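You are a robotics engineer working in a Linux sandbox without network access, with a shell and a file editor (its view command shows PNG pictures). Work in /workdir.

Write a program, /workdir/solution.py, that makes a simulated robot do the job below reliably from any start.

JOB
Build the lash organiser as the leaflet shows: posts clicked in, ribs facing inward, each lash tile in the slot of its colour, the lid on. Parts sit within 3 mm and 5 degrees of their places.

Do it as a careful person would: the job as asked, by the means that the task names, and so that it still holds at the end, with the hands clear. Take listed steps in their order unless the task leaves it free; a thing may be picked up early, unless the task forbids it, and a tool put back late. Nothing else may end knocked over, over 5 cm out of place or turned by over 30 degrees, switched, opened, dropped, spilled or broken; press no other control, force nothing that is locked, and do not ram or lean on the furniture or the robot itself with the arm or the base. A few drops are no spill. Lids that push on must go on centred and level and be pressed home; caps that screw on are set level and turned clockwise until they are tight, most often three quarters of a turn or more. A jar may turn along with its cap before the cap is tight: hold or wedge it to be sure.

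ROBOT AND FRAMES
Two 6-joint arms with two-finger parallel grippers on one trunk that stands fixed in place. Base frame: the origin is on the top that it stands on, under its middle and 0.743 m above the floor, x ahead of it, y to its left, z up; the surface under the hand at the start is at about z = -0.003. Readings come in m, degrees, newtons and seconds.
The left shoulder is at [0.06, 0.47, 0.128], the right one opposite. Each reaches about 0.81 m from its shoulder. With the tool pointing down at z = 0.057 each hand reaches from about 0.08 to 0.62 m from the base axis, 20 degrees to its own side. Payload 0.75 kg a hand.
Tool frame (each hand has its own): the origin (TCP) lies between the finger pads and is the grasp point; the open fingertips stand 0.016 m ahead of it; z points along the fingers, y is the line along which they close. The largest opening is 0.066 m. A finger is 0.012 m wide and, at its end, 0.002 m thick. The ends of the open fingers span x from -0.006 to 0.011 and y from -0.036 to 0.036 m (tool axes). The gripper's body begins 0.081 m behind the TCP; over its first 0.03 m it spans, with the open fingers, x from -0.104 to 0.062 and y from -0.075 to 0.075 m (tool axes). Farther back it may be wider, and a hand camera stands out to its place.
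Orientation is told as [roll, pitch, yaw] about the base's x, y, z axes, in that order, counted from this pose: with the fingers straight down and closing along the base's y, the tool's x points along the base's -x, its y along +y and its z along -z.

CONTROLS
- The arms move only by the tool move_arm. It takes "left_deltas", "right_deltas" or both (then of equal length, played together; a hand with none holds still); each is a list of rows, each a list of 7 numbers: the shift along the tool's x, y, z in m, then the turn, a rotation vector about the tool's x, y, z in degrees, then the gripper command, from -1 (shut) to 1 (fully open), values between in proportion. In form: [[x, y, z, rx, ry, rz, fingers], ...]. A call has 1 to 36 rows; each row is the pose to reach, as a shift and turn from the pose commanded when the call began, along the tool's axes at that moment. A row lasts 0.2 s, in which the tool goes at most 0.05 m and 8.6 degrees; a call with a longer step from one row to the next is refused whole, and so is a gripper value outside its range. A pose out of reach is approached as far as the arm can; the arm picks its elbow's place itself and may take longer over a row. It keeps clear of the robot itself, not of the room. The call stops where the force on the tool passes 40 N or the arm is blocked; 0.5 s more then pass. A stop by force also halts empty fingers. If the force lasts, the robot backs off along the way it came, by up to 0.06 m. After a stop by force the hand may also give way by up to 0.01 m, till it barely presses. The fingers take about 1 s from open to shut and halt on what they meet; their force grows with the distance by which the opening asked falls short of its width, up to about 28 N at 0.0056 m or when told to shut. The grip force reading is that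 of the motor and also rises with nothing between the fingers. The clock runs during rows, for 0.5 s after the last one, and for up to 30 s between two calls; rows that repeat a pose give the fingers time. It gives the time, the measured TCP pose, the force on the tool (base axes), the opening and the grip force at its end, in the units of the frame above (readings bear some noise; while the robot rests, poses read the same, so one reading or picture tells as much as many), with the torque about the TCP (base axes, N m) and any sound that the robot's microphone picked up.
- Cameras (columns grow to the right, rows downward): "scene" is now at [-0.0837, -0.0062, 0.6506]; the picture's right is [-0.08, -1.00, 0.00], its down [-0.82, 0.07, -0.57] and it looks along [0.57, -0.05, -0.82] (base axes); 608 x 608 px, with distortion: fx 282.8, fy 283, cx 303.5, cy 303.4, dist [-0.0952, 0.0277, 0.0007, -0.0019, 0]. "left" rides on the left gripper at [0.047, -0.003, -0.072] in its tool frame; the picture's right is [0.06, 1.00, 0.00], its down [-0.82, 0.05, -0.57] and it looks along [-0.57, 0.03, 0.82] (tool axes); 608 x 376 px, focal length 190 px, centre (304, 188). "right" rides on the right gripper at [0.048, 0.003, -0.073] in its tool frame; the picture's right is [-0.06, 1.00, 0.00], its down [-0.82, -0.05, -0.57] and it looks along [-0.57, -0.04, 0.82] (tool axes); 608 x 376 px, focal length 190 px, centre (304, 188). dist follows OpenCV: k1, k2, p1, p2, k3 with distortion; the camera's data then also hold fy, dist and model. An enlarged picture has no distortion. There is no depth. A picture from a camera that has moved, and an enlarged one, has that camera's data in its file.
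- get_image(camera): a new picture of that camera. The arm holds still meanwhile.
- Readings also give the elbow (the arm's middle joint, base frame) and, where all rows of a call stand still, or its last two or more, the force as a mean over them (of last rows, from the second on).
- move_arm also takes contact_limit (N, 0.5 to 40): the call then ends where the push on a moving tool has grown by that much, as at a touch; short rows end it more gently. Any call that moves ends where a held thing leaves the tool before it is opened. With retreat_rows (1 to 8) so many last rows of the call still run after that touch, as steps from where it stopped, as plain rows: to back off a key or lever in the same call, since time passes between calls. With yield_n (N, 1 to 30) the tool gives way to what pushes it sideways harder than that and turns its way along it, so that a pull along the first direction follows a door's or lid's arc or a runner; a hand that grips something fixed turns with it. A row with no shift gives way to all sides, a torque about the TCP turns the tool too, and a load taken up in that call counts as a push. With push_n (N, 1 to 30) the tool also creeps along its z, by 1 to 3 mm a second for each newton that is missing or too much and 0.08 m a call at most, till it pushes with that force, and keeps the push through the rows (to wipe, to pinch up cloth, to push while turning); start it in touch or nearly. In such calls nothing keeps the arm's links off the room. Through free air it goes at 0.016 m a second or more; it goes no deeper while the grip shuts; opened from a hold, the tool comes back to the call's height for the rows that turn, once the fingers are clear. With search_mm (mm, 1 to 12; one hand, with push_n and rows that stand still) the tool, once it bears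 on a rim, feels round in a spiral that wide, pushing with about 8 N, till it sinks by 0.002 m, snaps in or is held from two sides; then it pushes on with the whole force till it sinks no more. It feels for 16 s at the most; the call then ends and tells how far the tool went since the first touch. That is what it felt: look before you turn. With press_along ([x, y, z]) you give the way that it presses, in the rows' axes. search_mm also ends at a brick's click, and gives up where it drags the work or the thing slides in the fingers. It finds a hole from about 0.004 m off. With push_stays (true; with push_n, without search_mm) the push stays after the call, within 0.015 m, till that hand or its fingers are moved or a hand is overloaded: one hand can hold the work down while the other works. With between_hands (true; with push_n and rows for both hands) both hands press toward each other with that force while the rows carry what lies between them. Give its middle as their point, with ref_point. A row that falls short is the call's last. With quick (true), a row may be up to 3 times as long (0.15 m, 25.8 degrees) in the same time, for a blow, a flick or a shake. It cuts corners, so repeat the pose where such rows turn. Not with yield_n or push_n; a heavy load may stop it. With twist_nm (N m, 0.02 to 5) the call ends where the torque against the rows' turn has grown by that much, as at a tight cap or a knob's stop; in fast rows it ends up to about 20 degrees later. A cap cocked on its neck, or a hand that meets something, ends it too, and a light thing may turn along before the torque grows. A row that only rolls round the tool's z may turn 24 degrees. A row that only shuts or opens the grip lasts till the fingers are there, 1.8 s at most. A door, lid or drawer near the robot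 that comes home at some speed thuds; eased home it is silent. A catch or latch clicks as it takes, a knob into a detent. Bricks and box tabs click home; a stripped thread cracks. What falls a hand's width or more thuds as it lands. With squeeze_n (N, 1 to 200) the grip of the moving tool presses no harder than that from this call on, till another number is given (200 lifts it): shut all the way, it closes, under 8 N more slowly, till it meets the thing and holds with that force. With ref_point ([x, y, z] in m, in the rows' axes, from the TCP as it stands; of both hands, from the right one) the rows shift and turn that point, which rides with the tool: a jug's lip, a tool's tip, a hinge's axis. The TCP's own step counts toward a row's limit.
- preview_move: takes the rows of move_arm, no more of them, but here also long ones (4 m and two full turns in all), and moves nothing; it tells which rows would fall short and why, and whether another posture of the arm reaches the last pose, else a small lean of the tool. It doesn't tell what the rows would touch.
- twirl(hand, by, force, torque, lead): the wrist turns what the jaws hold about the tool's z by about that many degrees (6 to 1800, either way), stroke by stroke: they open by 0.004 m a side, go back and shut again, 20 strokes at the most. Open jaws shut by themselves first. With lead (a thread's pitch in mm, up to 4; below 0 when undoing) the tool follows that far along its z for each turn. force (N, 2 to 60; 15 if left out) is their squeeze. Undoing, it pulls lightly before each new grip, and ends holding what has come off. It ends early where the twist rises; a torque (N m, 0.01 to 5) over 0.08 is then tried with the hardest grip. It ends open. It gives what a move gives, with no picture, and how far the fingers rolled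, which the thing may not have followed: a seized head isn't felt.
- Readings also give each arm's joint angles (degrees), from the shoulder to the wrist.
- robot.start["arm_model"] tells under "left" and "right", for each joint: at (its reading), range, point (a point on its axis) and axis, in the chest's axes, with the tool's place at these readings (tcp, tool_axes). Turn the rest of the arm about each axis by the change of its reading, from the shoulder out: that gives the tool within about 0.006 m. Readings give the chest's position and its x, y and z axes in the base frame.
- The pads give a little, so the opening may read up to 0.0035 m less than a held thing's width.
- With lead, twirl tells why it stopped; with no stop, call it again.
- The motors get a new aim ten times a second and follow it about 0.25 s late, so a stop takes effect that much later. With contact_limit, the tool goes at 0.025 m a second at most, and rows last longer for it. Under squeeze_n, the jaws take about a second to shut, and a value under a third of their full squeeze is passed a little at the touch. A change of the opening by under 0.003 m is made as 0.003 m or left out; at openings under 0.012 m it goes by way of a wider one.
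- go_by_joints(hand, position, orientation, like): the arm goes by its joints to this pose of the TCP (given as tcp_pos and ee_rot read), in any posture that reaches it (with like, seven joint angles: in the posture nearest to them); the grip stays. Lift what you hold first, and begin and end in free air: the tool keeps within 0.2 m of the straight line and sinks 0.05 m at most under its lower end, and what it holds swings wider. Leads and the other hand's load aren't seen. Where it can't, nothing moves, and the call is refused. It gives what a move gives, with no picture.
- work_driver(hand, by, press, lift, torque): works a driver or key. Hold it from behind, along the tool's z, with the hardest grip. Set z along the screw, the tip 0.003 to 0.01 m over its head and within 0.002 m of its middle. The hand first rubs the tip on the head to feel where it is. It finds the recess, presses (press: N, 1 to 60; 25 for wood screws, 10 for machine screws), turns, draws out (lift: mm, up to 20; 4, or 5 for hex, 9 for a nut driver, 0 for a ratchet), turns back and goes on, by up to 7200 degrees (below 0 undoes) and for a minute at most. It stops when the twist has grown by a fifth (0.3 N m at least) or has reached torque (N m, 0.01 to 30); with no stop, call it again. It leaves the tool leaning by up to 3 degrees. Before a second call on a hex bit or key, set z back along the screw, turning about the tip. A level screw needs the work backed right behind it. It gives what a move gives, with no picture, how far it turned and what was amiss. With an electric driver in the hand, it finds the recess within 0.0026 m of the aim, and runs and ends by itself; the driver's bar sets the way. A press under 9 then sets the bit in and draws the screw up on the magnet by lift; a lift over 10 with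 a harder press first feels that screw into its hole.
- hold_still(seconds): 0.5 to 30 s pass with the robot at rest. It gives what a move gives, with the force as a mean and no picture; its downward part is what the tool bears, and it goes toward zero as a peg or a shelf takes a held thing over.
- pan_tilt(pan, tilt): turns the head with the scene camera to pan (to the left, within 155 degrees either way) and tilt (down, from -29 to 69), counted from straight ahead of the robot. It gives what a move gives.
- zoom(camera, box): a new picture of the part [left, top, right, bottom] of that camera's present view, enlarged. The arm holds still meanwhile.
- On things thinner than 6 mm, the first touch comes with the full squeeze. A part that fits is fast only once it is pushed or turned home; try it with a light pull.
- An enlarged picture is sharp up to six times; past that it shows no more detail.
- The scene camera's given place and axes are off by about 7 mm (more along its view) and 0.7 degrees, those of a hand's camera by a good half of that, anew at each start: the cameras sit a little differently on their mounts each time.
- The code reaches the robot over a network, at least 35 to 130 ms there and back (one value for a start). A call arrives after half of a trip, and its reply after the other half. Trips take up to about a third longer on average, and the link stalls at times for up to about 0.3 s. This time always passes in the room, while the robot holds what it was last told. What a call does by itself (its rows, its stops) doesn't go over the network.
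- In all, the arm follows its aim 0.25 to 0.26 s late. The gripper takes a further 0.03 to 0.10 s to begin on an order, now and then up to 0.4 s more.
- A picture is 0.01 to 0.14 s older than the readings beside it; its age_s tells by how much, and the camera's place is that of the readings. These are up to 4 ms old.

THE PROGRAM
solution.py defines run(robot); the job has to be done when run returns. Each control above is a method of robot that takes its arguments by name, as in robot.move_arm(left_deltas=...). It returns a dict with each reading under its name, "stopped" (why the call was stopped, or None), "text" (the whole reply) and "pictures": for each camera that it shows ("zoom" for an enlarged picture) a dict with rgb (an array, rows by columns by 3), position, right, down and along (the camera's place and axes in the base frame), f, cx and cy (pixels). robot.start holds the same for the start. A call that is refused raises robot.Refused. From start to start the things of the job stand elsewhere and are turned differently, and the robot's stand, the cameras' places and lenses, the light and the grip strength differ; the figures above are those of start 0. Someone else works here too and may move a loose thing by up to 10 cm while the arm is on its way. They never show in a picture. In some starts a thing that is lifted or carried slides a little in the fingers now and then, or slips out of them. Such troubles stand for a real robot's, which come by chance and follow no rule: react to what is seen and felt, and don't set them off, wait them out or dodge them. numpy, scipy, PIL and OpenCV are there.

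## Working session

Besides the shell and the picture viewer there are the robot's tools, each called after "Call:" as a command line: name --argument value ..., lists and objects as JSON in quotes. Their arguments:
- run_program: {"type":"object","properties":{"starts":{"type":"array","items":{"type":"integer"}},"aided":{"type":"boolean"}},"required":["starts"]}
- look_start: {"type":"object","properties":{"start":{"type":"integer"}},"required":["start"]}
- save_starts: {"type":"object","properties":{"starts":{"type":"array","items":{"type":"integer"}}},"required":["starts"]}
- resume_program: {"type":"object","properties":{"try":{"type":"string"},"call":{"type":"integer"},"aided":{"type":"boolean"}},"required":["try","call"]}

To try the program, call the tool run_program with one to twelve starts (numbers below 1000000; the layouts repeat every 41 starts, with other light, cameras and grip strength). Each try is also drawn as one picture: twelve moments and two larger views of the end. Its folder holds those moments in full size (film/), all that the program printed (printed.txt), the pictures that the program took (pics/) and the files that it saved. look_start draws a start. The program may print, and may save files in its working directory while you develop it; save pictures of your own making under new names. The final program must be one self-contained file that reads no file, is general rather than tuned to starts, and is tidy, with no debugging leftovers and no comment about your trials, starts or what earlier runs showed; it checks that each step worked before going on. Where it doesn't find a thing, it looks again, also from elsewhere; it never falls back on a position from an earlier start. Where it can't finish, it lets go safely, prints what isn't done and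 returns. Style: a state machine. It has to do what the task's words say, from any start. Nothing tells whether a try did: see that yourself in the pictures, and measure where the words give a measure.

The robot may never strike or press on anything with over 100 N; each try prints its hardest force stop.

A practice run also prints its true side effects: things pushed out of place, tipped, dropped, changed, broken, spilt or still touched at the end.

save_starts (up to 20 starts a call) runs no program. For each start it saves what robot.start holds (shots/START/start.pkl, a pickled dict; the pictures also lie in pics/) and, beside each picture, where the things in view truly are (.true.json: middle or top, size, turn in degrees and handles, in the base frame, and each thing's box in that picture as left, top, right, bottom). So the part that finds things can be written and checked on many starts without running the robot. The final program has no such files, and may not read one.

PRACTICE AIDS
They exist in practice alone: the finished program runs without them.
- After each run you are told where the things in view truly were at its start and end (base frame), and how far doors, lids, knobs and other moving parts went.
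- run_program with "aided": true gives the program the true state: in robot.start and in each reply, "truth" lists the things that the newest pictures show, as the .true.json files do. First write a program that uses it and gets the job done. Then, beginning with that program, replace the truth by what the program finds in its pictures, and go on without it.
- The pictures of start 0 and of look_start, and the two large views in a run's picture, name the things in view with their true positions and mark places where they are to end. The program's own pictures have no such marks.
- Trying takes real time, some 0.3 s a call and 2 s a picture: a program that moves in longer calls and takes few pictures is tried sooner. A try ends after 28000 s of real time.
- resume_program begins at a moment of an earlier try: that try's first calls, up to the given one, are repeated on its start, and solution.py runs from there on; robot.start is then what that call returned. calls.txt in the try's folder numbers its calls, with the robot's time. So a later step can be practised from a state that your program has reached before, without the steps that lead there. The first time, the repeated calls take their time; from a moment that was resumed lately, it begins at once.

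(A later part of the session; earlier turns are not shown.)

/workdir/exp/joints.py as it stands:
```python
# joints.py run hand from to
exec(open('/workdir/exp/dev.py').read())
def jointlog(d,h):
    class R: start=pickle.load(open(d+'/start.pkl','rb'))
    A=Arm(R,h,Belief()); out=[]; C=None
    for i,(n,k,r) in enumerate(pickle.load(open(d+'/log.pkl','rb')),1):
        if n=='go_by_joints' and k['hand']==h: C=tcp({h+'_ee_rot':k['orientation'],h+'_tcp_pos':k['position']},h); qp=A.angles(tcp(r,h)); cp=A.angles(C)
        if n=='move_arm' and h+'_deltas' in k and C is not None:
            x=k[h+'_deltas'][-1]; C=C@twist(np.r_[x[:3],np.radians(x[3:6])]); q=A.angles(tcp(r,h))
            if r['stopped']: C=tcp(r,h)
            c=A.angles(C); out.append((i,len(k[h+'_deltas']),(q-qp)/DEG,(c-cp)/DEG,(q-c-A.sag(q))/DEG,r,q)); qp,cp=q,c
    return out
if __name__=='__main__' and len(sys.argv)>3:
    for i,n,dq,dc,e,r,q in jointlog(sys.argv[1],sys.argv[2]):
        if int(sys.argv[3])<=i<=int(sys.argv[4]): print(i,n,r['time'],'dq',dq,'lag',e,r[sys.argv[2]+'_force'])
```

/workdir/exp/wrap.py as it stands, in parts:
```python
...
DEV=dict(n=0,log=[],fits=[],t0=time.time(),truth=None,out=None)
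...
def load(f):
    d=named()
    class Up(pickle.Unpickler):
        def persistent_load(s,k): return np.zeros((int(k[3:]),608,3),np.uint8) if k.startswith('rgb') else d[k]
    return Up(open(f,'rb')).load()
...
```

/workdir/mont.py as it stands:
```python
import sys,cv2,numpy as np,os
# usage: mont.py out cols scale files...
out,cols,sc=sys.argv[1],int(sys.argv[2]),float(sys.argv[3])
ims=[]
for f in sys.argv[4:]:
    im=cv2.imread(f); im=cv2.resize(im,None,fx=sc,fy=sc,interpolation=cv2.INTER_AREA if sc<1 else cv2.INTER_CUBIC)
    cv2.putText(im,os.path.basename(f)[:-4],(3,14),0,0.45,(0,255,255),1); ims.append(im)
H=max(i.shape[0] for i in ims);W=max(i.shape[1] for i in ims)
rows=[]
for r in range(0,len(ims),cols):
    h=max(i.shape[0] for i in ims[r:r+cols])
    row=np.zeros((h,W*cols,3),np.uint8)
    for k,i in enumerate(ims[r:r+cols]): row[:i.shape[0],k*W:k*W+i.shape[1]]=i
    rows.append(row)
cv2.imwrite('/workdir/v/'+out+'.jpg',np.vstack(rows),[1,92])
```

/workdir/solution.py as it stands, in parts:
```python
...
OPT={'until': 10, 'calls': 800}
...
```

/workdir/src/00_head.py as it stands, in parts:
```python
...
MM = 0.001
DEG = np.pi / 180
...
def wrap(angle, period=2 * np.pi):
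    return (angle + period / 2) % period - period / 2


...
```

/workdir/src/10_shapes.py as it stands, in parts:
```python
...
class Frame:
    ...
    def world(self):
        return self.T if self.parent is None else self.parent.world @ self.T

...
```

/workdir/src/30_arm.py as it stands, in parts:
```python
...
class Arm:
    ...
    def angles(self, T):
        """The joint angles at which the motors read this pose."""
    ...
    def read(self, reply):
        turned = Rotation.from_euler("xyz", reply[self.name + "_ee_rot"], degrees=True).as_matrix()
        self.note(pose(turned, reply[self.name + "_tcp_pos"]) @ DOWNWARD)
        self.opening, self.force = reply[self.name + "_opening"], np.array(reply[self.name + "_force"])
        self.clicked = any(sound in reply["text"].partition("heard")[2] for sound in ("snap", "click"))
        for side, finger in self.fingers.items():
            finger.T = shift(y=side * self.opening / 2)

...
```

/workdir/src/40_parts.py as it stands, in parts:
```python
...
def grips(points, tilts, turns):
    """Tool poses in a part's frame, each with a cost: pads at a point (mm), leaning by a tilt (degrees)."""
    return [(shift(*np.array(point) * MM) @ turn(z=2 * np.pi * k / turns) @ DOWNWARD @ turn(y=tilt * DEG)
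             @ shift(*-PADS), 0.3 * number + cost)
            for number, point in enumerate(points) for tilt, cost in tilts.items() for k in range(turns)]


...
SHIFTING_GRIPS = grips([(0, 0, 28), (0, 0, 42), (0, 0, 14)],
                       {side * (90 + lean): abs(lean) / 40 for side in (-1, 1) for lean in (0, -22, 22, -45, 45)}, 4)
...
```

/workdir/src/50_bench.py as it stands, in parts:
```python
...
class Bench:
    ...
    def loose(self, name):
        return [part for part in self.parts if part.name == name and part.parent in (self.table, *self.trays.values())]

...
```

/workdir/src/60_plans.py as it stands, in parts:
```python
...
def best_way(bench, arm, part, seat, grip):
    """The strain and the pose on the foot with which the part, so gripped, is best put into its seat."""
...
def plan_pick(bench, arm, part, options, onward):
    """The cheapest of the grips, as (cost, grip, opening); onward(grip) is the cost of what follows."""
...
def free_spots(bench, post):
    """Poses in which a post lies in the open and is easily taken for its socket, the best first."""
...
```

```bash
cd /workdir; cat > lg <<'E'
#!/bin/bash
# lg run from to [pattern to drop]
awk -v a=${2:-0} -v b=${3:-99999} '{n=substr($1,2)+0; if(n>=a&&n<=b)print}' /workdir/runs/$1/dev.txt | grep -Ev "${4:-^$}" | sed -E 's/ +/ /g; s/([0-9]\.[0-9])[0-9]+/\1/g; s/\[ /[/g' | cut -c1-${W:-170}
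E
chmod +x lg; ./lg 011_start3 31 999 'fit ok|carry|insert|release'
```

```text
[31] choose done 0 foot [274.5 -66.2 5.7] -26.9 t=73 cpu=8
[31] drag 
[36] poise calls 1 above 6.1 
[37] dip F [1.8 2.1 3.6]
[39] grip 16.9 
[57] choose done 0 foot [249.8 -42.0 6.2] -10.7 t=120 cpu=10
[57] pick post at [168.4 322.2 3.5] axis [-0.0 0.0 1. ] pads [0. 0. 42.] tilt -52 open 30 q [-94. 2. 142. 35. 78. -158.]
[64] poise calls 1 above 4.7 [-0.4 -2.4 4.6 ]
[65] dip [-0.3 0.0 -0.7 ] F [-0.3 3.6 1.6]
[67] grip 17.2 [-0.3 0.0 -0.7 ]
[73] seen [-0.8 1.9 37.2 -1.3 0.0 0.2] inhand [-1.7 -0.0 -4.1 -0.3 -1.0 -0.7] open 17.2
[76] poise calls 2 above 3.8 [0.4 -0.2 11.6 -0.1 -0.5 -0.0]
[77] dip [1.1 -0.2 6.9 -0.0 -0.2 0.2] F [1.7 -0.4 3.9]
[78] dip [0.3 -0.0 4.0 0.1 0.0 0.0] F [-4.2 6.5 1.9]
[84] SOUND heard: snap
[85] press True calls 7 [0.4 0.4 0.0 0.3 -0.2 0.1] F [[-4.2, 6.5, 1.9], [1.9, -2.7, 6.1], [-3.2, 3.3, 9.0], [1.6, -4.7, 13.3], [1.6, -2.5, 18.2], [-5.2, 5.7, 19.7], [2.4,
[88] seen [0.0 -0.1 0. -0.1 0.0 -0.2] inhand [-1.9 0.1 -4.5 0.1 -1.6 -0.7] open 17.2
[90] choose done 1 foot [249.9 -42.0 6.6] -10.8 t=204 cpu=13
[90] pick post at [26.6 232.8 -0.9] axis [0.8 0.5 -0.0] pads [0. 0. 42.] tilt -52 open 30 q [-52. -1. 153. -53. 50. -40.]
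[96] poise calls 1 above 5.6 [2.6 -2.6 5.3]
[97] dip [0.3 0.6 0.0] F [0. 1.5 2.4]
[99] grip 16.9 [0.3 1. -0.1]
[105] seen [-3.8 -1.0 28.2 -1.0 -0.1 0.5] inhand [0.8 0.1 -0.6 -0.1 -0.0 -1.0] open 16.9
[120] poise calls 14 above 4.4 [-0.4 -1.8 11.6 -0.7 -0.1 -0.1]
[121] dip [-0.2 -1.2 8.1 -0.3 -0.0 -0.2] F [-0.5 2.1 5.2]
[122] dip [-0.0 -0.6 7.1 -0.1 -0.0 -0.0] F [-2. 5.3 6. ]
[123] dip [0.1 0.1 4.3 0.1 0.0 -0.0] F [0.8 2.3 2.9]
[128] SOUND heard: snap
[129] press True calls 6 [-0.9 0.2 0.5 0.0 0.5 -0.3] F [[0.8, 2.3, 2.9], [1.0, -0.5, 6.3], [-0.9, 4.5, 10.3], [1.2, 2.0, 13.6], [0.4, 1.6, 15.3], [0.8, -0.3, 21.2], [0.4,
[132] seen [-0.2 0.3 -0.1 0.0 0.0 1.1] inhand [0.7 0.3 -0.3 -1.3 -0.5 -1.9] open 16.9
[134] choose done 2 foot [249.4 -42.1 6.9] -10.7 t=292 cpu=16
[134] pick post at [162.1 193.7 3.9] axis [-0.8 -0.5 -0.0] pads [0. 0. 28.] tilt -90 open 30 q [-78. 8. 125. 5. 51. 63.]
[141] poise calls 2 above 5.0 [0.0 -1.6 4.9]
[142] dip [0.0 -0.2 0.0] F [-0.4 2.3 1.7]
[144] grip 17.2 [0.2 0.1 0.0]
[145] lay_down 
[150] press False calls 3 [-299.3 -66.9 -16.9 -8.5 89.9 8.5] F [[1.8, -1.3, 5.7], [0.2, -1.2, -1.9], [1.4, -4.8, 3.1], [-0.9, 0.7, -1.1]]
[152] choose done 2 foot [249.4 -42.1 6.9] -10.7 t=340 cpu=19
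[152] pick post at [129.8 234.3 -0.0] axis [0. -1. -0.] pads [0. 0. 28.] tilt -90 open 30 q [-75. 1. 134. 0. 44. 14.]
[157] poise calls 1 above 4.8 [0.5 -1.4 4.8]
[158] dip [0.1 0.2 0.2] F [-1.2 0.8 3. ]
[160] grip 17.2 [0.3 0.6 -0.2]
[161] lay_down 
[166] press False calls 4 [-300.1 -66.7 -17. -7.9 89.8 8.1 ] F [[0.3, -0.1, 5.1], [1.1, -2.9, 3.3], [-1.2, 0.2, 0.2], [0.4, -2.5, 5.4], [1.5, 1.0, -1.6]]
[168] choose done 2 foot [249.5 -42.0 6.8] -10.7 t=379 cpu=23
[168] pick post at [130.3 234.9 -0.1] axis [-0.0 -1. -0. ] pads [0. 0. 28.] tilt -90 open 30 q [-75. 1. 135. 0. 44. 15.]
[173] poise calls 1 above 5.5 [1.0 -1.8 5.5 ]
[174] dip [0.5 -0.3 1.8] F [-1.4 1.3 3. ]
[176] grip 17.2 [0.5 0.3 1.3]
[177] lay_down 
[181] press False calls 3 [-299.6 -66.9 -16.9 -8.4 89.8 8.1] F [[-0.8, 0.3, 4.4], [-2.0, 2.8, 0.9], [-0.1, -2.0, 2.6], [1.2, -0.4, -1.8]]
[183] choose done 2 foot [249.5 -42. 6.8] -10.7 t=412 cpu=26
[183] pick post at [130.2 234.7 -0.0] axis [-0. -1. -0.] pads [0. 0. 25.] tilt -52 open 30 q [-80. 26. 108. 6. 84. 7.]
[188] poise calls 1 above 3.6 [0.1 -0.9 4.0]
[189] dip [0.2 -0.2 1.2] F [0.4 0.3 4.4]
[191] grip 16.9 [0.0 0.2 0.6]
[197] seen [-0.8 1.1 30.8 -0.0 0.5 -0.0] inhand [-0.7 -0.0 0.5 0.1 0.6 0.1] open 16.9
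[200] poise calls 2 above 4.0 [0.7 0.4 12.1 0.1 -0.4 0.0]
[201] dip [0.1 0.0 5.0 -0.2 -0.0 0.0] F [-0.1 2.2 4.1]
[204] SOUND heard: snap
[205] press True calls 4 [-1.0 -0.0 0.9 0.0 0.5 0.1 ] F [[-0.1, 2.2, 4.1], [1.6, -2.8, 6.6], [1.2, -3.3, 8.9], [-1.5, -3.3, 7.5], [1.2, -5.8, -6.2]]
[208] seen [-0.0 0.0 0.4 -0.1 -0.1 0.3] inhand [-0.9 -0.0 0.4 0.1 -0.2 0.0] open 16.9
[210] choose done 3 foot [249.6 -41.7 6.5] -10.9 t=473 cpu=28
[210] pick post at [88.5 99.7 -0.4] axis [-0.3 0.9 -0. ] pads [0. 0. 28.] tilt 90 open 30 q [-86. 12. 119. -2. 48. -18.]
[215] poise calls 1 above 5.2 [-0.6 -1.6 5.2]
[216] dip [-0.7 1. -0.1] F [-0.9 4.4 1.9]
[218] grip 17.2 [-0.3 0.9 -0.6]
[219] lay_down 
[225] press False calls 3 [-182.7 -138.3 -16.6 -32.1 85.9 32.1] F [[-0.2, -0.4, 5.9], [0.3, -0.4, 1.6], [1.1, 1.0, 2.6], [-1.2, 2.2, 0.6]]
[227] choose done 3 foot [249.7 -41.7 6.5] -10.9 t=523 cpu=30
[227] pick post at [57.4 232.2 0.0] axis [0.5 -0.8 -0. ] pads [0. 0. 42.] tilt -52 open 30 q [-78. 26. 109. -11. 83. -13.]
[233] poise calls 1 above 4.5 [0.3 -2.3 4.2]
[234] dip [-0.1 0.1 -0.1] F [-1.6 5. 1.3]
[236] grip 16.9 [-0.1 0.4 -0.1]
[242] seen [-0.6 -0.1 29.5 -0.4 0.9 0.6] inhand [-0.5 0.0 0.2 -0.0 0.5 -0.2] open 16.9
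[244] poise calls 1 above 4.1 [-0.7 0.2 11.9 0.1 0.5 0.0]
[245] dip [0.4 -0.0 4.5 -0.3 -0.2 -0.0] F [-1.5 2.2 1.9]
[248] SOUND heard: snap
[249] press True calls 4 [-0.2 0.1 0.5 -0.5 0.1 0.1] F [[-1.5, 2.2, 1.9], [4.1, -6.6, 8.5], [4.6, -7.2, 11.1], [2.2, -2.5, 14.9], [-0.7, 2.1, 0.6]]
[252] seen [0.0 0.0 0.0 -0.4 -0.1 0.1] inhand [-0.5 0.0 -0.0 -0.2 0.2 -0.0] open 16.9
[254] choose done 4 foot [249.8 -41.5 6.6] -10.9 t=579 cpu=31
[254] pick side panel at [348.3 -357.3 -3.6] axis [-0.0 0. 1. ] pads [10. 2.5 28. ] tilt -20 open 21 q [7. 2. 130. 27. 49. -105.]
[260] poise calls 1 above 6.3 [1.9 0.2 6.3 ]
[261] dip [0.4 -0.3 -0.0] F [-1.9 -0.5 2.1]
[263] grip 7.3 [-0.1 0.1 0.0]
[269] seen [-0.3 0.4 90.4 0.2 -0.0 -0. ] inhand [-0.0 -0.1 -0.1 -0.0 -0.2 -0.1] open 7.3
[279] poise calls 9 above 3.2 [-0.3 -0.8 59.3 -0.7 0.0 -0.1 ]
[280] dip [-0.8 -0.4 53.1 -0.2 0.0 0.0] F [-0.1 -1.4 1.6]
[285] press False calls 4 [0.8 -0.4 -0.1 -0.1 -0.2 -0.1] F [[0.8, 1.3, 3.1], [2.1, 7.9, 3.2], [0.3, -1.0, 4.9], [-1.8, -7.3, 5.5], [-0.9, -1.5, -2.0]]
[288] seen [0.7 0.4 -0.0 0.5 -0.0 -0.1] inhand [-0.1 -0.2 -0.2 0.5 -0.4 -0.3] open 7.3
[290] choose done 5 foot [249.9 -41.6 6.8] -11.0 t=650 cpu=33
[290] pick side panel at [304.3 -360.3 -3.5] axis [-0. 0. 1.] pads [10. 2.5 28. ] tilt -20 open 21 q [35. 3. 129. -20. 60. 133.]
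[295] poise calls 1 above 5.7 [2.4 1.0 5.8 ]
[296] dip [1.0 0.1 -0.1] F [-1.9 -1.7 3.5]
[298] grip 7.3 [0.7 0.1 -0.3 ]
[303] seen [-0.2 0. 90.1 0.4 -0.0 -0.1] inhand [-0.0 -0.2 -0.7 -0.3 0.2 0.0] open 7.3
[317] poise calls 13 above 3.7 [0.6 1.1 59.8 0.5 -0.2 0.0]
[318] dip [0.5 0.6 54.6 -0.1 -0.1 -0. ] F [-1.2 -1.4 4.3]
[319] dip [-0.0 0.7 52.5 -0.3 -0.0 0.0] F [-1.2 -2.7 1.8]
[324] press False calls 4 [-0.3 0.1 -0.2 -0.2 0. -0.1] F [[0.1, 1.4, 3.0], [-0.2, -0.2, 2.7], [-0.1, 1.3, 4.6], [0.7, 3.2, 10.7], [-0.9, -2.4, -0.4]]
[327] seen [-0.1 -0.5 -0.0 -0.6 0.0 -0.3 ] inhand [-0.1 -0.2 -0.7 -0.1 0.2 -0.0] open 7.3
[329] choose done 6 foot [249.8 -41.6 6.7] -10.9 t=726 cpu=35
[329] pick end panel at [260.8 -304.7 -2.9] axis [0.0 -0. 1. ] pads [0. 0. 28.] tilt -20 open 16 q [50. 4. 127. -15. 64. 145.]
[335] poise calls 2 above 5.5 [1.1 2.0 5.3 ]
[336] dip [0.0 0.7 -0.4] F [-3. -3.8 2.1]
[338] grip 2.9 [0.1 0.5 -0.4]
[344] seen [0.1 -0.8 90.9 -0.6 -0.0 -0.0] inhand [-0.7 -0.1 -0.3 0.5 -0.0 -0.0] open 2.9
[354] poise calls 9 above 3.6 [-0.2 -0.1 59.4 -0.2 -0.1 0.1 ]
[355] dip [-0.7 -0.2 52.0 0.0 0.6 0.0] F [-4.1 -3.9 0.9]
[359] press False calls 3 [-0.5 0.5 0.1 0.1 0.2 0.2] F [[0.9, 2.4, 4.3], [-3.5, -3.6, 2.2], [2.4, 2.5, 5.5], [2.7, 3.4, 0.0]]
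[362] seen [-0.4 0.0 0.1 -0.1 0.4 0.1 ] inhand [-0.9 -0.0 0.1 0.7 0.1 -0.0] open 2.9
[364] choose done 7 foot [249.8 -41.7 6.7] -11.0 t=793 cpu=37
[364] pick end panel at [268.0 -420.5 -2.9 ] axis [0. 0. 1.] pads [0. 0. 28.] tilt -20 open 16 q [30. -7. 141. -21. 57. 130.]
[370] poise calls 1 above 5.5 [2.5 1.8 5.3]
[371] dip [0.0 0.5 -0.6] F [-3.6 -3. 0.4]
[373] grip 2.9 [-0.0 0.4 -1.1]
[379] seen [-0.6 -1.7 90.7 -0.4 0.2 -0.3] inhand [-0.6 -0.0 -1.1 0.0 0.1 -0.0] open 2.9
[382] poise calls 2 above 3.7 [0.3 0.4 59.7 0.0 -0.2 0.0]
[383] dip [-0.3 0.4 50.9 0.0 0.7 -0.0] F [-1.6 -5.3 0.9]
[387] press False calls 3 [-0.7 0.3 0.4 0.0 0.2 0.3] F [[-0.6, -0.2, 4.9], [-0.8, -1.8, 2.6], [0.2, 3.7, 6.6], [-1.7, -4.4, -1.2]]
[390] seen [-0.5 -0.1 0.3 -0.2 0.7 0.1] inhand [-1.0 -0.0 -0.6 0.2 0.4 0.0] open 2.9
[392] choose done 8 foot [249.7 -41.7 6.6] -11.0 t=855 cpu=39
[392] pick white tile at [349.6 241.8 -3.7] axis [0. -0. 1.] pads [0. 0. 53.] tilt -20 open 13 q [-32. 20. 99. -12. 78. 146.]
[398] poise calls 1 above 5.1 [1.5 -0.7 4.8]
[399] dip [0.2 -0.0 -0.9] F [-6.7 3.6 0.4]
[401] grip 3.9 [0.0 0.0 -0.1]
[406] seen [-0.5 1.1 62.5 -0.2 0.2 -0.5] inhand [-0.7 -0.0 -0.8 -0.2 0. 0.0] open 3.9
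[408] poise calls 1 above 2.4 [-0.0 0.0 43.3 0.1 0.2 0.2 ]
[409] dip [1.1 0.7 36.8 0.5 -0.4 0.1] F [-1.2 3.4 1.4]
[413] press False calls 3 [-0.2 0.4 0.4 -0.0 -0.1 0. ] F [[0.6, 0.5, 5.0], [-1.8, 1.4, 2.1], [-1.9, 3.5, 5.1], [-1.7, 4.7, -2.1]]
[416] seen [-0.0 0.7 0.0 0.1 -0.0 0.1 ] inhand [-0.9 -0.0 -0.7 -0.0 -0.1 -0.0] open 3.9
[418] choose done 9 foot [249.7 -41.6 6.6] -10.9 t=919 cpu=41
[418] pick yellow tile at [358.0 170.3 -3.5] axis [0. -0. 1.] pads [0. 0. 53.] tilt -20 open 13 q [-39. 28. 85. -14. 82. 138.]
[423] poise calls 1 above 4.2 [0.3 -0.3 4.2]
[424] dip [-0.0 -0.0 -0.1] F [-5. 4.5 2.8]
[426] grip 3.9 [-0.3 0.0 -0.4]
[431] seen [-1.2 1.2 62.3 -0.4 -0.1 0.1 ] inhand [-0.3 -0.1 -0.8 -0.3 0.0 0.0] open 3.9
[442] poise calls 10 above 3.1 [0.1 -0.5 43.9 -0.2 0.2 0.1]
[443] dip [-0.6 -0.6 37.3 0.0 -0.0 0.2] F [0.2 1.3 3.4]
[448] press False calls 4 [-0.5 -0.6 0.9 -0.1 0.1 0.2] F [[1.6, -3.0, 9.1], [1.4, -2.1, 4.5], [-0.8, 2.4, 5.2], [-0.1, 0.4, 6.7], [0.7, -1.5, 0.7]]
[451] seen [0.2 -0.0 0.2 0.6 -0.4 0.3] inhand [-0.3 -0.2 -0.6 0.4 0.5 -0.2 ] open 3.9
[453] choose done 10 foot [249.7 -41.6 6.6] -11.0 t=990 cpu=44
```

```bash
cd /workdir && for s in 0 1 6 12; do echo == $s; ./lg 011_start$s 31 190 'fit ok|carry|insert|release|poise|dip|seen|press|grip|lay_down'; done
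```

```text
== 0
[31] choose done 0 foot [358.7 -12.8 10.4 ] -11.8 t=68 cpu=8
[31] drag 
[51] choose done 0 foot [277.8 -10.0 10.8] 23.4 t=107 cpu=9
[51] drag 
[82] choose done 0 foot [265.9 -28.9 10.9] 27.6 t=159 cpu=12
[82] pick post at [144.0 322.7 2.2] axis [-0.7 -0.7 0.0] pads [0. 0. 42.] tilt -44 open 30 q [-100. 14. 134. 24. 73. 20.]
[109] SOUND heard: snap
[115] choose done 1 foot [265.7 -28.4 11.3] 27.4 t=230 cpu=15
[115] pick post at [184.2 243.1 3.8] axis [-0.9 0.2 -0.0] pads [0. 0. 28.] tilt -90 open 30 q [-69. -5. 141. 3. 44. 123.]
[133] choose done 1 foot [265.7 -28.4 11.3] 27.4 t=285 cpu=19
[133] pick post at [147.3 291.1 4.3] axis [0.5 -0.8 -0. ] pads [0. 0. 28.] tilt -90 open 30 q [-63. -7. 143. -0. 44. -4.]
[149] choose done 1 foot [265.7 -28.3 11.2] 27.4 t=322 cpu=23
[149] pick post at [148.4 290.3 4.4] axis [0.5 -0.8 -0. ] pads [0. 0. 28.] tilt -90 open 30 q [-63. -7. 143. 0. 44. -4.]
[165] choose done 1 foot [265.7 -28.3 11.2] 27.4 t=364 cpu=28
[165] pick post at [147.4 291.1 4.1] axis [0.5 -0.8 0. ] pads [0. 0. 28.] tilt -90 open 30 q [-64. -7. 143. 0. 44. -4.]
[182] choose done 1 foot [265.7 -28.2 11.1] 27.4 t=404 cpu=33
[182] pick post at [148.3 291.8 5.5] axis [0.5 -0.8 0. ] pads [0. 0. 28.] tilt -90 open 30 q [-63. -7. 143. 0. 44. -4.]
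== 1
[32] choose done 0 foot [299.4 -9.4 12.3] 117.3 t=72 cpu=9
[32] drag 
[55] choose done 0 foot [228.8 -40.7 12.6] 168.9 t=120 cpu=10
[55] pick post at [258.4 170.7 11.3] axis [-0. -0.0 1. ] pads [0. 0. 42.] tilt -52 open 30 q [-72. 36. 85. 29. 104. -148.]
[78] SOUND heard: snap
[84] choose done 1 foot [228.8 -40.7 14.1] 169.2 t=186 cpu=13
[84] pick post at [124.9 300.6 6.2] axis [-0.5 -0.8 0.0] pads [0. 0. 42.] tilt -52 open 30 q [-96. 13. 128. 18. 73. 18.]
[123] SOUND heard: snap
[129] choose done 2 foot [229.1 -40.5 14.0] 169.1 t=277 cpu=16
[129] SETBACK Setback('there is no way to take the post')
[129] recover 
[131] survey 
[141] choose done 2 foot [229.1 -40.4 13.8] 169.1 t=306 cpu=22
[141] SETBACK Setback('there is no way to take the post')
[141] recover 
[143] survey 
[151] choose done 2 foot [229.1 -40.4 13.7] 169.1 t=329 cpu=29
[151] SETBACK Setback('there is no way to take the post')
[151] recover 
[153] survey 
[161] choose done 2 foot [229.1 -40.4 13.7] 169.1 t=353 cpu=36
[161] SETBACK Setback('there is no way to take the post')
== 6
[31] choose done 0 foot [277.1 -63.9 12.9] 166.1 t=72 cpu=9
[31] drag 
[53] choose done 0 foot [285.4 -36.3 13.0] 178.3 t=111 cpu=10
[53] pick post at [104.8 192.4 5.3] axis [0.0 -1. 0.0] pads [0. 0. 33.] tilt -60 open 30 q [-82. 24. 103. 1. 80. 4.]
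[77] SOUND heard: snap
[83] choose done 1 foot [285.3 -35.9 12.6] 178.4 t=173 cpu=12
[83] pick post at [162.9 155.8 5.1] axis [-0.3 -0.9 0.0] pads [0. 0. 28.] tilt -90 open 30 q [-74. 13. 117. -2. 51. 36.]
[99] choose done 1 foot [285.3 -35.9 12.7] 178.4 t=222 cpu=18
[99] pick post at [87.0 231.1 6.0] axis [0.5 -0.8 0. ] pads [0. 0. 28.] tilt -90 open 30 q [-81. -1. 135. -0. 45. -21.]
[114] choose done 1 foot [285.3 -35.8 12.8] 178.4 t=260 cpu=24
[114] pick post at [87.1 232.6 5.4] axis [0.5 -0.8 -0. ] pads [0. 0. 28.] tilt -90 open 30 q [-81. -1. 136. -0. 45. -20.]
[129] choose done 1 foot [285.3 -35.8 12.8] 178.4 t=300 cpu=30
[129] pick post at [88.1 232.7 5.5 ] axis [0.5 -0.8 -0. ] pads [0. 0. 28.] tilt -90 open 30 q [-80. -1. 136. -0. 45. -20.]
[143] choose done 1 foot [285.3 -35.8 12.8] 178.4 t=336 cpu=35
[143] pick post at [88.3 231.8 5.6] axis [0.4 -0.8 0. ] pads [0. 0. 28.] tilt -90 open 30 q [-81. -1. 136. -0. 45. -20.]
[157] choose done 1 foot [285.3 -35.8 12.8] 178.4 t=378 cpu=42
[157] pick post at [87.6 233.2 5.7 ] axis [0.4 -0.8 -0. ] pads [0. 0. 28.] tilt -90 open 30 q [-81. -1. 136. -0. 45. -20.]
[172] choose done 1 foot [285.3 -35.7 12.8] 178.4 t=417 cpu=48
[172] pick post at [87.1 232.2 5.8] axis [0.5 -0.8 0. ] pads [0. 0. 28.] tilt -90 open 30 q [-81. -1. 136. -0. 45. -21.]
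[185] choose done 1 foot [285.4 -35.7 12.8] 178.4 t=456 cpu=54
[185] pick post at [87.9 231.6 5.8] axis [0.5 -0.8 0. ] pads [0. 0. 28.] tilt -90 open 30 q [-81. -1. 136. 0. 45. -21.]
== 12
[31] choose done 0 foot [338.7 -35.4 7.2] -98.5 t=71 cpu=8
[31] drag 
[56] choose done 0 foot [252.3 -58.1 7.2] -144.2 t=121 cpu=10
[56] pick post at [195.4 171.7 -0.1] axis [0.0 -0. 1. ] pads [0. 0. 42.] tilt -44 open 30 q [-39. 10. 126. -50. 64. 130.]
[99] SOUND heard: snap
[105] choose done 1 foot [251.8 -57.3 7.3] -144.4 t=213 cpu=14
[105] pick post at [71.7 139.1 0.2] axis [0.9 -0.3 0.0] pads [0. 0. 28.] tilt -90 open 30 q [-83. 11. 120. -0. 48. -62.]
[121] choose done 1 foot [251.8 -57.3 7.2] -144.4 t=264 cpu=20
[121] pick post at [147.9 200.1 0.2] axis [0.5 -0.8 0.0] pads [0. 0. 28.] tilt -90 open 30 q [-71. 7. 127. -0. 46. -11.]
[135] choose done 1 foot [251.8 -57.3 7.2] -144.4 t=301 cpu=25
[135] pick post at [146.6 203.6 0.8] axis [0.4 -0.8 -0.0] pads [0. 0. 28.] tilt -90 open 30 q [-71. 7. 126. -0. 47. -10.]
[149] choose done 1 foot [251.9 -57.3 7.2] -144.4 t=336 cpu=31
[149] pick post at [148.1 201.7 0.5] axis [0.5 -0.8 0. ] pads [0. 0. 28.] tilt -90 open 30 q [-70. 7. 127. -0. 46. -11.]
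[165] choose done 1 foot [251.8 -57.3 7.2] -144.4 t=379 cpu=38
[165] pick post at [147.7 201.3 2.0] axis [0.5 -0.8 0. ] pads [0. 0. 28.] tilt -90 open 30 q [-71. 7. 127. 0. 47. -11.]
[179] choose done 1 foot [251.9 -57.3 7.2] -144.4 t=419 cpu=43
[179] pick post at [147.2 202.0 0.7] axis [0.5 -0.8 -0. ] pads [0. 0. 28.] tilt -90 open 30 q [-71. 7. 127. -0. 47. -11.]
```

```bash
cd /workdir && cat > exp/st.py <<'E'
# helper: job=state(run,n)
exec(open('/workdir/exp/dev.py').read()); OPT={}
exec(open('/workdir/exp/wrap.py').read())
DEV['out']=sys.stdout
def state(run,n):
    class R: Refused=KeyError; start=pickle.load(open(f'/workdir/runs/{run}/start.pkl','rb'))
    DEV['robot']=R; DEV['job']=load(f'/workdir/runs/{run}/state_{n:04d}.pkl'); return DEV['job']
E
cat > /tmp/a.py <<'E'
exec(open('/workdir/exp/st.py').read())
for run,n in (('011_start1',129),('011_start0',133),('011_start6',99),('011_start12',121)):
    j=state(run,n); b=j.bench; a=b.arms['left']; print(run)
    for p in b.loose('post'):
        print(' post',p.world[:3,3]/MM,p.world[:3,2],'free pick %.1f'%plan_pick(b,a,p,p.kind.grips,lambda g:0)[0],'shift %.1f'%plan_pick(b,a,p,SHIFTING_GRIPS,lambda g:0)[0],len(free_spots(b,p)))
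    for s in b.seats[:4]:
      if s.part is None:
        for a in b.arms.values():
            r=[best_way(b,a,p,s,g) for g,c in p.kind.grips[:20:4]]
            print(' seat',(b.foot.world@s.T)[:2,3]/MM,a.name,np.array([x[0] for x in r]),[np.round(a.angles(b.foot.world@w@g)/DEG).astype(int).tolist() for (x,w),(g,c) in list(zip(r,p.kind.grips[:20:4]))[:3:2] if w is not None])
E
python3 /tmp/a.py; ./lg 011_start8 50 110; ./lg 011_start8 290 400; grep -B12 -A14 SETBACK runs/011_start12/dev.txt | cut -c1-150 | head -60
```

```text
011_start1
 post [191.69 213.01   6.84] [ 0.13  0.99 -0.  ] free pick 14.0 shift 10.1 47
 post [240.01 419.     5.72] [ 0.99  0.13 -0.01] free pick 12.9 shift 14.0 44
 seat [119.55 -70.33] left [inf inf inf inf inf] []
 seat [119.55 -70.33] right [0.21 0.26 0.17 0.09 0.17] [[59, 26, 99, 48, 82, -129], [62, 23, 100, 43, 78, -125]]
 seat [138.47  27.87] left [0.32 0.65 0.13 0.06 0.15] [[-63, 44, 67, -40, 104, 130], [-65, 39, 70, -35, 98, 130]]
 seat [138.47  27.87] right [0.23 0.32 0.17 0.08 0.17] [[63, 42, 69, 49, 89, -117], [65, 40, 70, 42, 85, -114]]
011_start0
 post [174.35 154.76   4.29] [-0.29  0.96 -0.  ] free pick 14.0 shift 0.0 43
 post [147.33 291.16   4.37] [ 0.51 -0.86 -0.  ] free pick 0.0 shift 0.1 43
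 post [243.5  207.26   9.88] [-0.1 -1.   0. ] free pick 2.1 shift 0.4 43
 seat [333.26  62.92] left [0.24 0.3  0.18 0.08 0.18] [[-75, 38, 79, 51, 83, -118], [-73, 35, 79, 44, 80, -114]]
 seat [333.26  62.92] right [0.31 0.44 0.21 0.08 0.23] [[48, 42, 71, 58, 61, -97], [73, 34, 81, -48, 42, 76]]
 seat [152.17 -31.  ] left [0.27 0.35 0.2  0.09 0.21] [[-61, 36, 83, -55, 75, 114], [-63, 34, 82, -47, 72, 108]]
 seat [152.17 -31.  ] right [ inf  inf 0.36 0.1  0.39] [[63, 12, 118, 63, 40, -101]]
 seat [379.3  -25.85] left [inf inf inf  0. inf] []
 seat [379.3  -25.85] right [0.31 0.41 0.21 0.05 0.23] [[37, 37, 80, 58, 67, -107], [39, 36, 78, 48, 65, -99]]
011_start6
 post [ 87.07 231.14   6.02] [ 0.5  -0.87  0.  ] free pick 0.0 shift 0.0 42
 post [174.78 265.77   5.59] [-0.08  1.   -0.02] free pick 14.0 shift 14.0 31
 post [160.93 193.72   5.73] [ 0.26  0.97 -0.  ] free pick 14.0 shift 1.5 30
 seat [181.96 -83.01] left [ inf  inf  inf 0.02  inf] []
 seat [181.96 -83.01] right [0.15 0.24 0.12 0.06 0.12] [[53, 34, 86, 40, 95, -134], [55, 30, 88, 36, 90, -132]]
 seat [388.73  11.14] left [0.34 0.48 0.23 0.07 0.24] [[-70, 35, 84, 61, 57, -102], [-68, 34, 80, 50, 57, -92]]
 seat [388.73  11.14] right [0.31 0.42 0.21 0.05 0.22] [[71, 40, 74, -58, 63, 100], [69, 40, 70, -48, 63, 91]]
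 seat [184.81  16.95] left [0.5  0.87 0.24 0.06 0.29] [[-58, 46, 63, -42, 103, 126], [-59, 42, 66, -36, 98, 126]]
 seat [184.81  16.95] right [1.31 1.77 0.91 0.12 1.02] [[59, 51, 53, 45, 103, -120], [61, 47, 56, 39, 99, -119]]
011_start12
 post [147.96 200.17   0.25] [ 0.5  -0.86  0.01] free pick 0.0 shift 0.0 40
 post [179.74 238.73  -0.01] [-0.93  0.36  0.  ] free pick 2.2 shift 0.1 41
 post [298.3  150.95   6.27] [-0.99 -0.16  0.  ] free pick 5.6 shift 9.5 38
 seat [363.9  -38.69] left [inf inf inf  0. inf] []
 seat [363.9  -38.69] right [0.28 0.36 0.2  0.06 0.21] [[37, 38, 79, 55, 73, -111], [39, 36, 78, 47, 71, -105]]
 seat [305.7   42.63] left [0.23 0.3  0.18 0.08 0.18] [[-41, 39, 77, -50, 84, 119], [-43, 36, 78, -44, 80, 114]]
 seat [305.7   42.63] right [0.3  0.41 0.21 0.05 0.22] [[48, 40, 75, 58, 66, -104], [50, 39, 72, 48, 65, -95]]
 seat [139.81 -76.09] left [0.31 0.41 0.21 0.09 0.23] [[-65, 38, 79, -58, 66, 107], [-67, 37, 77, -48, 65, 99]]
 seat [139.81 -76.09] right [ inf  inf 0.31 0.04 0.36] [[68, 40, 71, 23, 107, -149]]
[52] fit ok sup 0.8 sur 1.9 n 606 foot:0.9/510
[52] choose done 0 foot [302.3 -59.6 13.1] -29.0 t=111 cpu=10
[52] drag 
[55] fit ok sup 0.8 sur 2.8 n 605 foot:0.9/166
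[58] poise calls 2 above 5.4 
[59] dip F [-4.8 10. 0.8]
[61] grip 17.0 
[64] fit ok sup 0.9 sur 3.6 n 478 foot:0.9/373
[67] fit ok sup 0.9 sur 3.6 n 391 foot:0.9/340
[70] fit ok sup 0.9 sur 3.6 n 341 foot:0.9/324
[73] fit ok sup 0.9 sur 3.6 n 355 foot:0.9/327
[76] fit ok sup 0.9 sur 3.6 n 341 foot:0.9/340
[79] fit ok sup 0.9 sur 3.6 n 330 foot:0.9/324
[85] fit ok sup 0.9 sur 1.3 n 459 foot:0.9/453
[85] choose done 0 foot [247.4 -54.2 13.7] -8.4 t=165 cpu=12
[85] pick post at [122.6 132.3 6.9] axis [0.2 -0.9 -0. ] pads [0. 0. 42.] tilt -52 open 30 q [-78. 43. 73. -2. 102. -3.]
[89] fit ok sup 0.7 sur 2.4 n 420 foot:0.8/69 tile tray:0.3/193 *post:0.9/48
[93] poise calls 2 above 6.0 [0.7 -1.1 6.3]
[94] dip [0.2 -0.5 2.0] F [-0.7 2.1 3.6]
[96] grip 17.0 [0.2 -0.5 2.0]
[97] carry 
[101] fit ok sup 0.8 sur 2.6 n 2193 foot:0.9/609 *post:0.9/391
[101] seen [-0.5 0.9 32.9 0.1 -0.0 0.2] inhand [-0.6 -0.0 2.1 -0.4 0.3 -0.2] open 17.0
[101] insert 
[110] poise calls 8 above 5.1 [-0.2 0.2 12.3 0.1 0.1 -0.1]
[306] poise calls 26 above 6.3 [1.0 -0.3 61.7 -1.3 -0.0 -0.1]
[307] dip [0.3 -0.6 58.1 -1.2 -0.1 -0.0] F [1.3 1.5 6.7]
[308] dip [0.4 -0.8 57.0 -1.2 -0.1 0.0] F [-0.2 -0.1 6.5]
[309] dip [0.4 -0.8 57.0 -1.2 -0.1 0.0] F [0.8 -0.3 6.6]
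[312] fit ok sup 0.7 sur 4.2 n 2868 foot:0.7/472 *side panel:0.7/387
[312] seen [4. -0.2 55.9 -0.9 -7.9 0.0] inhand [-0.9 -0.4 -2.7 1.5 17.7 -0.1] open 7.4
[316] fit ok sup 0.7 sur 1.8 n 3017 foot:0.7/534 *side panel:0.8/409
[316] seen [5.9 1.1 77.4 -0.7 -8.3 0.1 ] inhand [-0.8 -0.4 -2.8 1.3 17.8 -0.2] open 7.4
[316] insert 
[347] SETBACK Setback('the right hand does not settle')
[347] recover 
[514]   dip [1.25 0.48 0.54] F [-1.4  2.8  2.5]
[516]   grip 17.3 [1.34 0.48 0.25]
[517] lay_down 
[522]   press False calls 4 [-320.33  -35.03  -17.1     4.63   89.58   -4.65] F [[-0.2, -1.2, 4.1], [-0.4, -2.3, 3.6], [-0.5, -0.7, 1.9], [-0.4, -2.1,
[524] choose done 1 foot [252.18 -57.54   7.2 ] -144.3 t=1228 cpu=171
[524] pick post at [148.99 199.79  -0.15] axis [ 0.49 -0.87  0.01] pads [ 0.  0. 28.] tilt -90 open 30 q [-71.   7. 127.  -0.  46. -10.]
[525]   fit ok sup 0.72 sur 0.5 n 612 foot:0.73/45 tile tray:0.43/307 *post:0.92/57
[529]   poise calls 2 above 5.3 [ 0.97 -1.68  5.32]
[530]   dip [ 1.32 -0.96  1.01] F [-1.3  1.5  3.1]
[532]   grip 17.3 [ 1.19 -1.16  1.  ]
[533] STOPPED stopped in row 7 (left hand): the held thing left the tool; the commanded pose is now the measured one
[533] lay_down 
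[533] SETBACK Setback('the post has slipped out')
[533] recover 
[535] survey 
[540]   fit ok sup 0.81 sur 0.6 n 729 foot:0.74/95
[541]   fit ok sup 0.86 sur 0.7 n 624 foot:0.84/126
[543]   fit ok sup 0.96 sur 1.2 n 597 foot:0.96/451
[544]   fit ok sup 0.88 sur 5.9 n 2301 
[545]   fit ok sup 0.90 sur 2.9 n 1719 foot:0.74/13
[546] choose done 1 foot [251.95 -57.65   7.12] -144.4 t=1275 cpu=180
[546] pick post at [147.47 199.72  -0.31] axis [ 0.57 -0.82  0.01] pads [ 0.  0. 28.] tilt -90 open 30 q [-72.   7. 127.   2.  46. -18.]
[549]   fit ok sup 0.76 sur 1.6 n 633 foot:0.84/50 *post:0.90/58
[552]   poise calls 1 above 5.1 [ 1.35 -2.34  5.09]
[553]   dip [ 0.02  0.45 -0.84] F [-2.6  6.1  1.6]
[555]   grip 17.3 [ 0.03  0.46 -0.74]
[556] lay_down 
--
[731]   dip [-0.01  0.12  0.63] F [1.  2.1 2.5]
[733]   grip 17.3 [0.32 0.22 0.64]
[734] lay_down 
[739]   press False calls 4 [-320.74  -35.83  -15.15    4.24   89.59   -4.42] F [[-0.6, -2.1, 9.2], [1.6, -4.8, 3.5], [1.8, -3.8, 3.4], [-0.6, -2.0, 4
[741] choose done 1 foot [252.23 -57.21   6.96] -144.4 t=1757 cpu=255
[741] pick post at [148.43 201.55   1.82] axis [ 0.5  -0.87  0.01] pads [ 0.  0. 28.] tilt -90 open 30 q [-71.   7. 127.  -0.  46. -11.]
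[742]   fit ok sup 0.72 sur 0.9 n 624 foot:0.88/51 tile tray:0.41/313 *post:0.91/52
[745]   poise calls 1 above 5.6 [ 0.83 -1.28  5.53]
[746]   dip [0.19 0.72 1.16] F [-1.   2.5  2.6]
[748]   grip 17.3 [0.39 0.71 1.16]
[749] STOPPED stopped in row 5 (left hand): the held thing left the tool; the commanded pose is now the measured one
[749] lay_down 
[752] SETBACK Setback('the post has slipped out')
[752] recover 
[754] survey 
[757]   fit ok sup 0.81 sur 0.5 n 739 foot:0.71/95
[758]   fit ok sup 0.84 sur 0.6 n 626 foot:0.81/123
[760]   fit ok sup 0.95 sur 0.8 n 596 foot:0.96/441
[761]   fit ok sup 0.88 sur 5.6 n 2298 
[762]   fit ok sup 0.90 sur 3.0 n 1724 foot:0.74/12
[763] choose done 1 foot [251.9  -57.35   7.04] -144.4 t=1806 cpu=265
[763] pick post at [148.26 203.14   0.42] axis [ 0.5  -0.87  0.01] pads [ 0.  0. 28.] tilt -90 open 30 q [-73.   7. 127.   5.  47. -17.]
[766]   fit ok sup 0.75 sur 1.2 n 689 foot:0.80/66 *post:0.86/56
[769]   poise calls 1 above 5.2 [ 0.48 -2.18  5.17]
[770]   dip [-0.31  0.41 -0.65] F [-2.2  5.5  1.2]
[772]   grip 17.3 [-0.31  0.31 -0.65]
[773] lay_down 
```

```bash
cd /workdir && ./lg 011_start8 110 306 'fit ok|carry|insert|release|poise|dip|press|grip|SOUND'; python3 exp/joints.py runs/011_start8 right 270 296 | cut -c1-130; python3 - <<'E'
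import pickle
L=pickle.load(open('/workdir/runs/011_start12/log.pkl','rb'))
for i in (532,533,748,749,517,518,519,520):
    n,k,r=L[i-1]; print(i,len(k['left_deltas']),r['time'],r['left_tcp_pos'],r['left_opening'],[l for l in r['text'].split('\n') if 'heard' in l])
E
cd runs; python3 ../mont.py a 3 0.8 011_start1/fit_0141_ok.jpg 011_start12/fit_0545_ok.jpg 011_start6/pics/008_zoom*.png 2>&1 | tail -1; ls 011_start6/pics | head -14; ls 011_start1/pics | tail -3
```

```text
[122] seen [0.0 0.0 0.3 -0.0 -0.1 -0.2] inhand [-1.7 0.0 1.8 -0.6 -0.6 0.0] open 17.0
[124] choose done 1 foot [247.3 -53.9 13.5] -8.3 t=241 cpu=14
[124] pick post at [247.7 302.0 12.5 ] axis [0. 0.0 1. ] pads [0. 0. 42.] tilt -30 open 30 q [-25. 3. 125. -22. 75. 145.]
[138] seen [0.0 1.8 32.5 -0.8 0.8 -0.4] inhand [-0.6 -0.0 -1.2 -0.7 -0.5 0.3 ] open 17.0
[155] seen [0.0 -0.0 0.3 -0.0 0.7 0.3] inhand [-0.7 0. -1.2 -1.1 -1.8 -0.1] open 17.0
[157] choose done 2 foot [247.3 -53.8 13.4] -8.2 t=311 cpu=16
[157] pick post at [185.6 195.5 6.3] axis [-0.9 0.2 -0. ] pads [0. 0. 42.] tilt -44 open 30 q [-106. 8. 144. 63. 54. 35.]
[172] seen [-1.4 2.2 28.6 -0.0 -0.2 0.0] inhand [2.0 -0.0 1.0 -0.1 -0.1 0.0] open 17.0
[184] seen [0.0 0.0 0.2 -0.0 -0.2 0.0] inhand [2.0 0.0 1.9 -0.3 -0.9 0.1] open 17.0
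[186] choose done 3 foot [247.0 -53.5 13.5] -8.5 t=372 cpu=18
[186] pick post at [244.3 99.2 69.0] axis [-0. 0. -1.] pads [0. 0. 28.] tilt -135 open 30 q [-77. 43. 71. 27. 103. 36.]
[196] lay_down 
[204] choose done 3 foot [247.0 -53.4 13.5] -8.5 t=422 cpu=20
[204] pick post at [139.0 159.9 11.3] axis [0.8 -0.5 0.0] pads [0. 0. 42.] tilt -52 open 30 q [-60. 32. 93. -18. 88. -23.]
[207] fit no sup 0.8 sur 1.4 n 290 *post:0.3/48
[207] SETBACK Setback('the post is not where it was')
[207] recover 
[209] survey 
[218] choose done 3 foot [247.1 -53.3 13.5] -8.5 t=454 cpu=22
[218] pick post at [203.1 123.9 6.3] axis [-0.8 0.4 0.0] pads [0. 0. 42.] tilt -52 open 30 q [-91. 6. 139. 65. 36. 64.]
[234] seen [-2.0 -1.6 31.3 0.6 2.8 0.8] inhand [-1.2 0.0 0.8 -0.9 2.6 0.1] open 17.0
[245] seen [0.0 0.0 0.0 -0.4 -0.1 0.0] inhand [-1.2 0.0 0.6 -0.9 1.8 0.0] open 17.0
[247] choose done 4 foot [247.0 -53.2 13.7] -8.5 t=523 cpu=23
[247] pick side panel at [319.6 -379.0 3.4] axis [-0.0 0. 1. ] pads [10. 2.5 28. ] tilt -20 open 21 q [3. -5. 137. 27. 49. -103.]
[263] seen [3. 1.5 92.2 0.1 -0.6 0.1] inhand [-0.2 -0.1 -2.7 0.3 0.2 0.2] open 7.4
[275] seen [5.7 0.3 52.8 0.5 -9.9 0.5] inhand [-0.6 -0.3 -2.7 1.2 9.9 -0.1] open 7.4
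[279] seen [6.8 2.3 76.6 1.0 -10.2 0.7] inhand [-0.6 -0.3 -2.7 1.1 10.0 -0.2] open 7.4
270 6 489.3 dq [-0.04  0.44  0.18  0.24 -0.18 -0.19] lag [-0.04 -1.12  0.18  0.24 -0.19 -0.19] [-1.7, -8.8, 1.3]
271 3 490.5 dq [-0.01  0.04  0.01  0.11 -0.25 -0.03] lag [-0.01 -0.94  0.01  0.11 -0.25 -0.03] [2.5, 4.9, 5.5]
272 3 491.7 dq [ 0.    0.01  0.01 -0.   -0.02  0.01] lag [ 0.   -0.91  0.01 -0.   -0.02  0.01] [0.9, 3.2, 3.2]
276 5 495.0 dq [ 0.02 -1.11 -2.92  0.52  4.19 -1.79] lag [ 0.02  0.71  0.9   0.   -0.15  0.21] [0.4, 0.0, -6.7]
280 7 498.1 dq [  4.04   0.03   3.99 -10.55  -2.41   8.4 ] lag [-0.11 -0.73  0.13  0.52 -0.25 -0.38] [1.2, 0.2, 1.6]
281 4 499.5 dq [-0.05 -0.    2.01 -0.66 -2.43  1.51] lag [ 0.41 -1.28  0.05  0.31 -0.02 -0.56] [0.5, 3.3, 7.7]
282 2 500.5 dq [-0.08  0.04  0.03  0.09 -0.11  0.11] lag [ 0.33 -1.24  0.96  0.39 -0.33 -0.44] [-2.3, -7.4, 2.0]
283 1 501.3 dq [-0.   -0.03  0.04 -0.03 -0.17  0.28] lag [-0.   -0.08  0.04  0.49  0.19 -0.47] [0.7, 1.9, -0.3]
284 1 502.1 dq [ 0.    0.07 -0.11  0.02  0.14 -0.02] lag [ 0.    0.12 -0.11  0.51  0.4  -0.58] [0.5, -0.4, -2.1]
285 1 502.9 dq [-0.01 -0.01  0.02 -0.01 -0.07  0.09] lag [-0.01 -0.06  0.02  0.48  0.2  -0.42] [2.1, 6.4, 0.3]
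286 1 503.7 dq [ 0.01 -0.05  0.09 -0.02 -0.13  0.03] lag [ 0.01 -0.    0.09  0.46  0.12 -0.41] [2.9, 11.1, 2.6]
287 1 504.5 dq [ 0.03  0.02  0.03 -0.11 -0.01  0.07] lag [ 0.03 -0.03  0.03  0.39  0.2  -0.41] [2.1, 11.7, 3.3]
288 1 505.3 dq [-0.   -0.04  0.09 -0.02 -0.14  0.03] lag [-0.    0.01  0.09  0.45  0.07 -0.44] [2.1, 10.0, 0.8]
289 1 506.1 dq [0. 0. 0. 0. 0. 0.] lag [ 0.   -0.05 -0.    0.47  0.18 -0.5 ] [1.5, 10.4, 1.2]
290 1 506.9 dq [ 0.    0.02 -0.03  0.    0.01 -0.  ] lag [ 0.    0.07 -0.03  0.47  0.19 -0.51] [1.9, 8.6, 1.8]
291 1 507.7 dq [0. 0. 0. 0. 0. 0.] lag [ 0.   -0.05 -0.    0.47  0.05 -0.49] [2.7, 10.7, 2.6]
292 1 508.5 dq [-0.01  0.   -0.01  0.   -0.   -0.01] lag [-0.01  0.05 -0.01  0.47  0.05 -0.5 ] [2.8, 9.8, 2.3]
293 1 509.4 dq [ 0.    0.02 -0.03  0.    0.01 -0.  ] lag [ 0.   -0.03 -0.03  0.45  0.07 -0.49] [2.8, 9.3, 2.8]
294 1 510.2 dq [0. 0. 0. 0. 0. 0.] lag [ 0.    0.05  0.    0.45  0.03 -0.47] [1.4, 8.4, 1.0]
295 1 511.0 dq [ 0.   -0.02  0.03 -0.01 -0.06  0.1 ] lag [ 0.   -0.07  0.03  0.43 -0.03 -0.37] [2.2, 8.8, 1.9]
296 1 511.9 dq [0. 0. 0. 0. 0. 0.] lag [ 0.    0.05  0.    0.45  0.01 -0.42] [3.7, 13.7, 1.8]
532 5 1029.3 [0.1656, 0.169, 0.0146] 0.0173 []
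533 8 1031.6 [0.1646, 0.168, 0.0577] 0.0 []
748 5 1468.2 [0.1639, 0.1717, 0.0148] 0.0173 []
749 8 1470.2 [0.1626, 0.1717, 0.0482] 0.0 []
517 8 1000.6 [0.1643, 0.1702, 0.0641] 0.0173 []
518 15 1004.2 [0.1639, 0.1701, 0.014] 0.0173 []
519 4 1005.6 [0.164, 0.1701, 0.014] 0.0173 []
520 4 1007.0 [0.1641, 0.1701, 0.014] 0.0173 []

000_left.json
000_left.png
000_right.json
000_right.png
000_scene.json
000_scene.png
007_zoom.json
007_zoom.png
008_zoom.json
008_zoom.png
009_zoom.json
009_zoom.png
010_zoom.json
010_zoom.png
191_zoom.png
192_zoom.json
192_zoom.png
```

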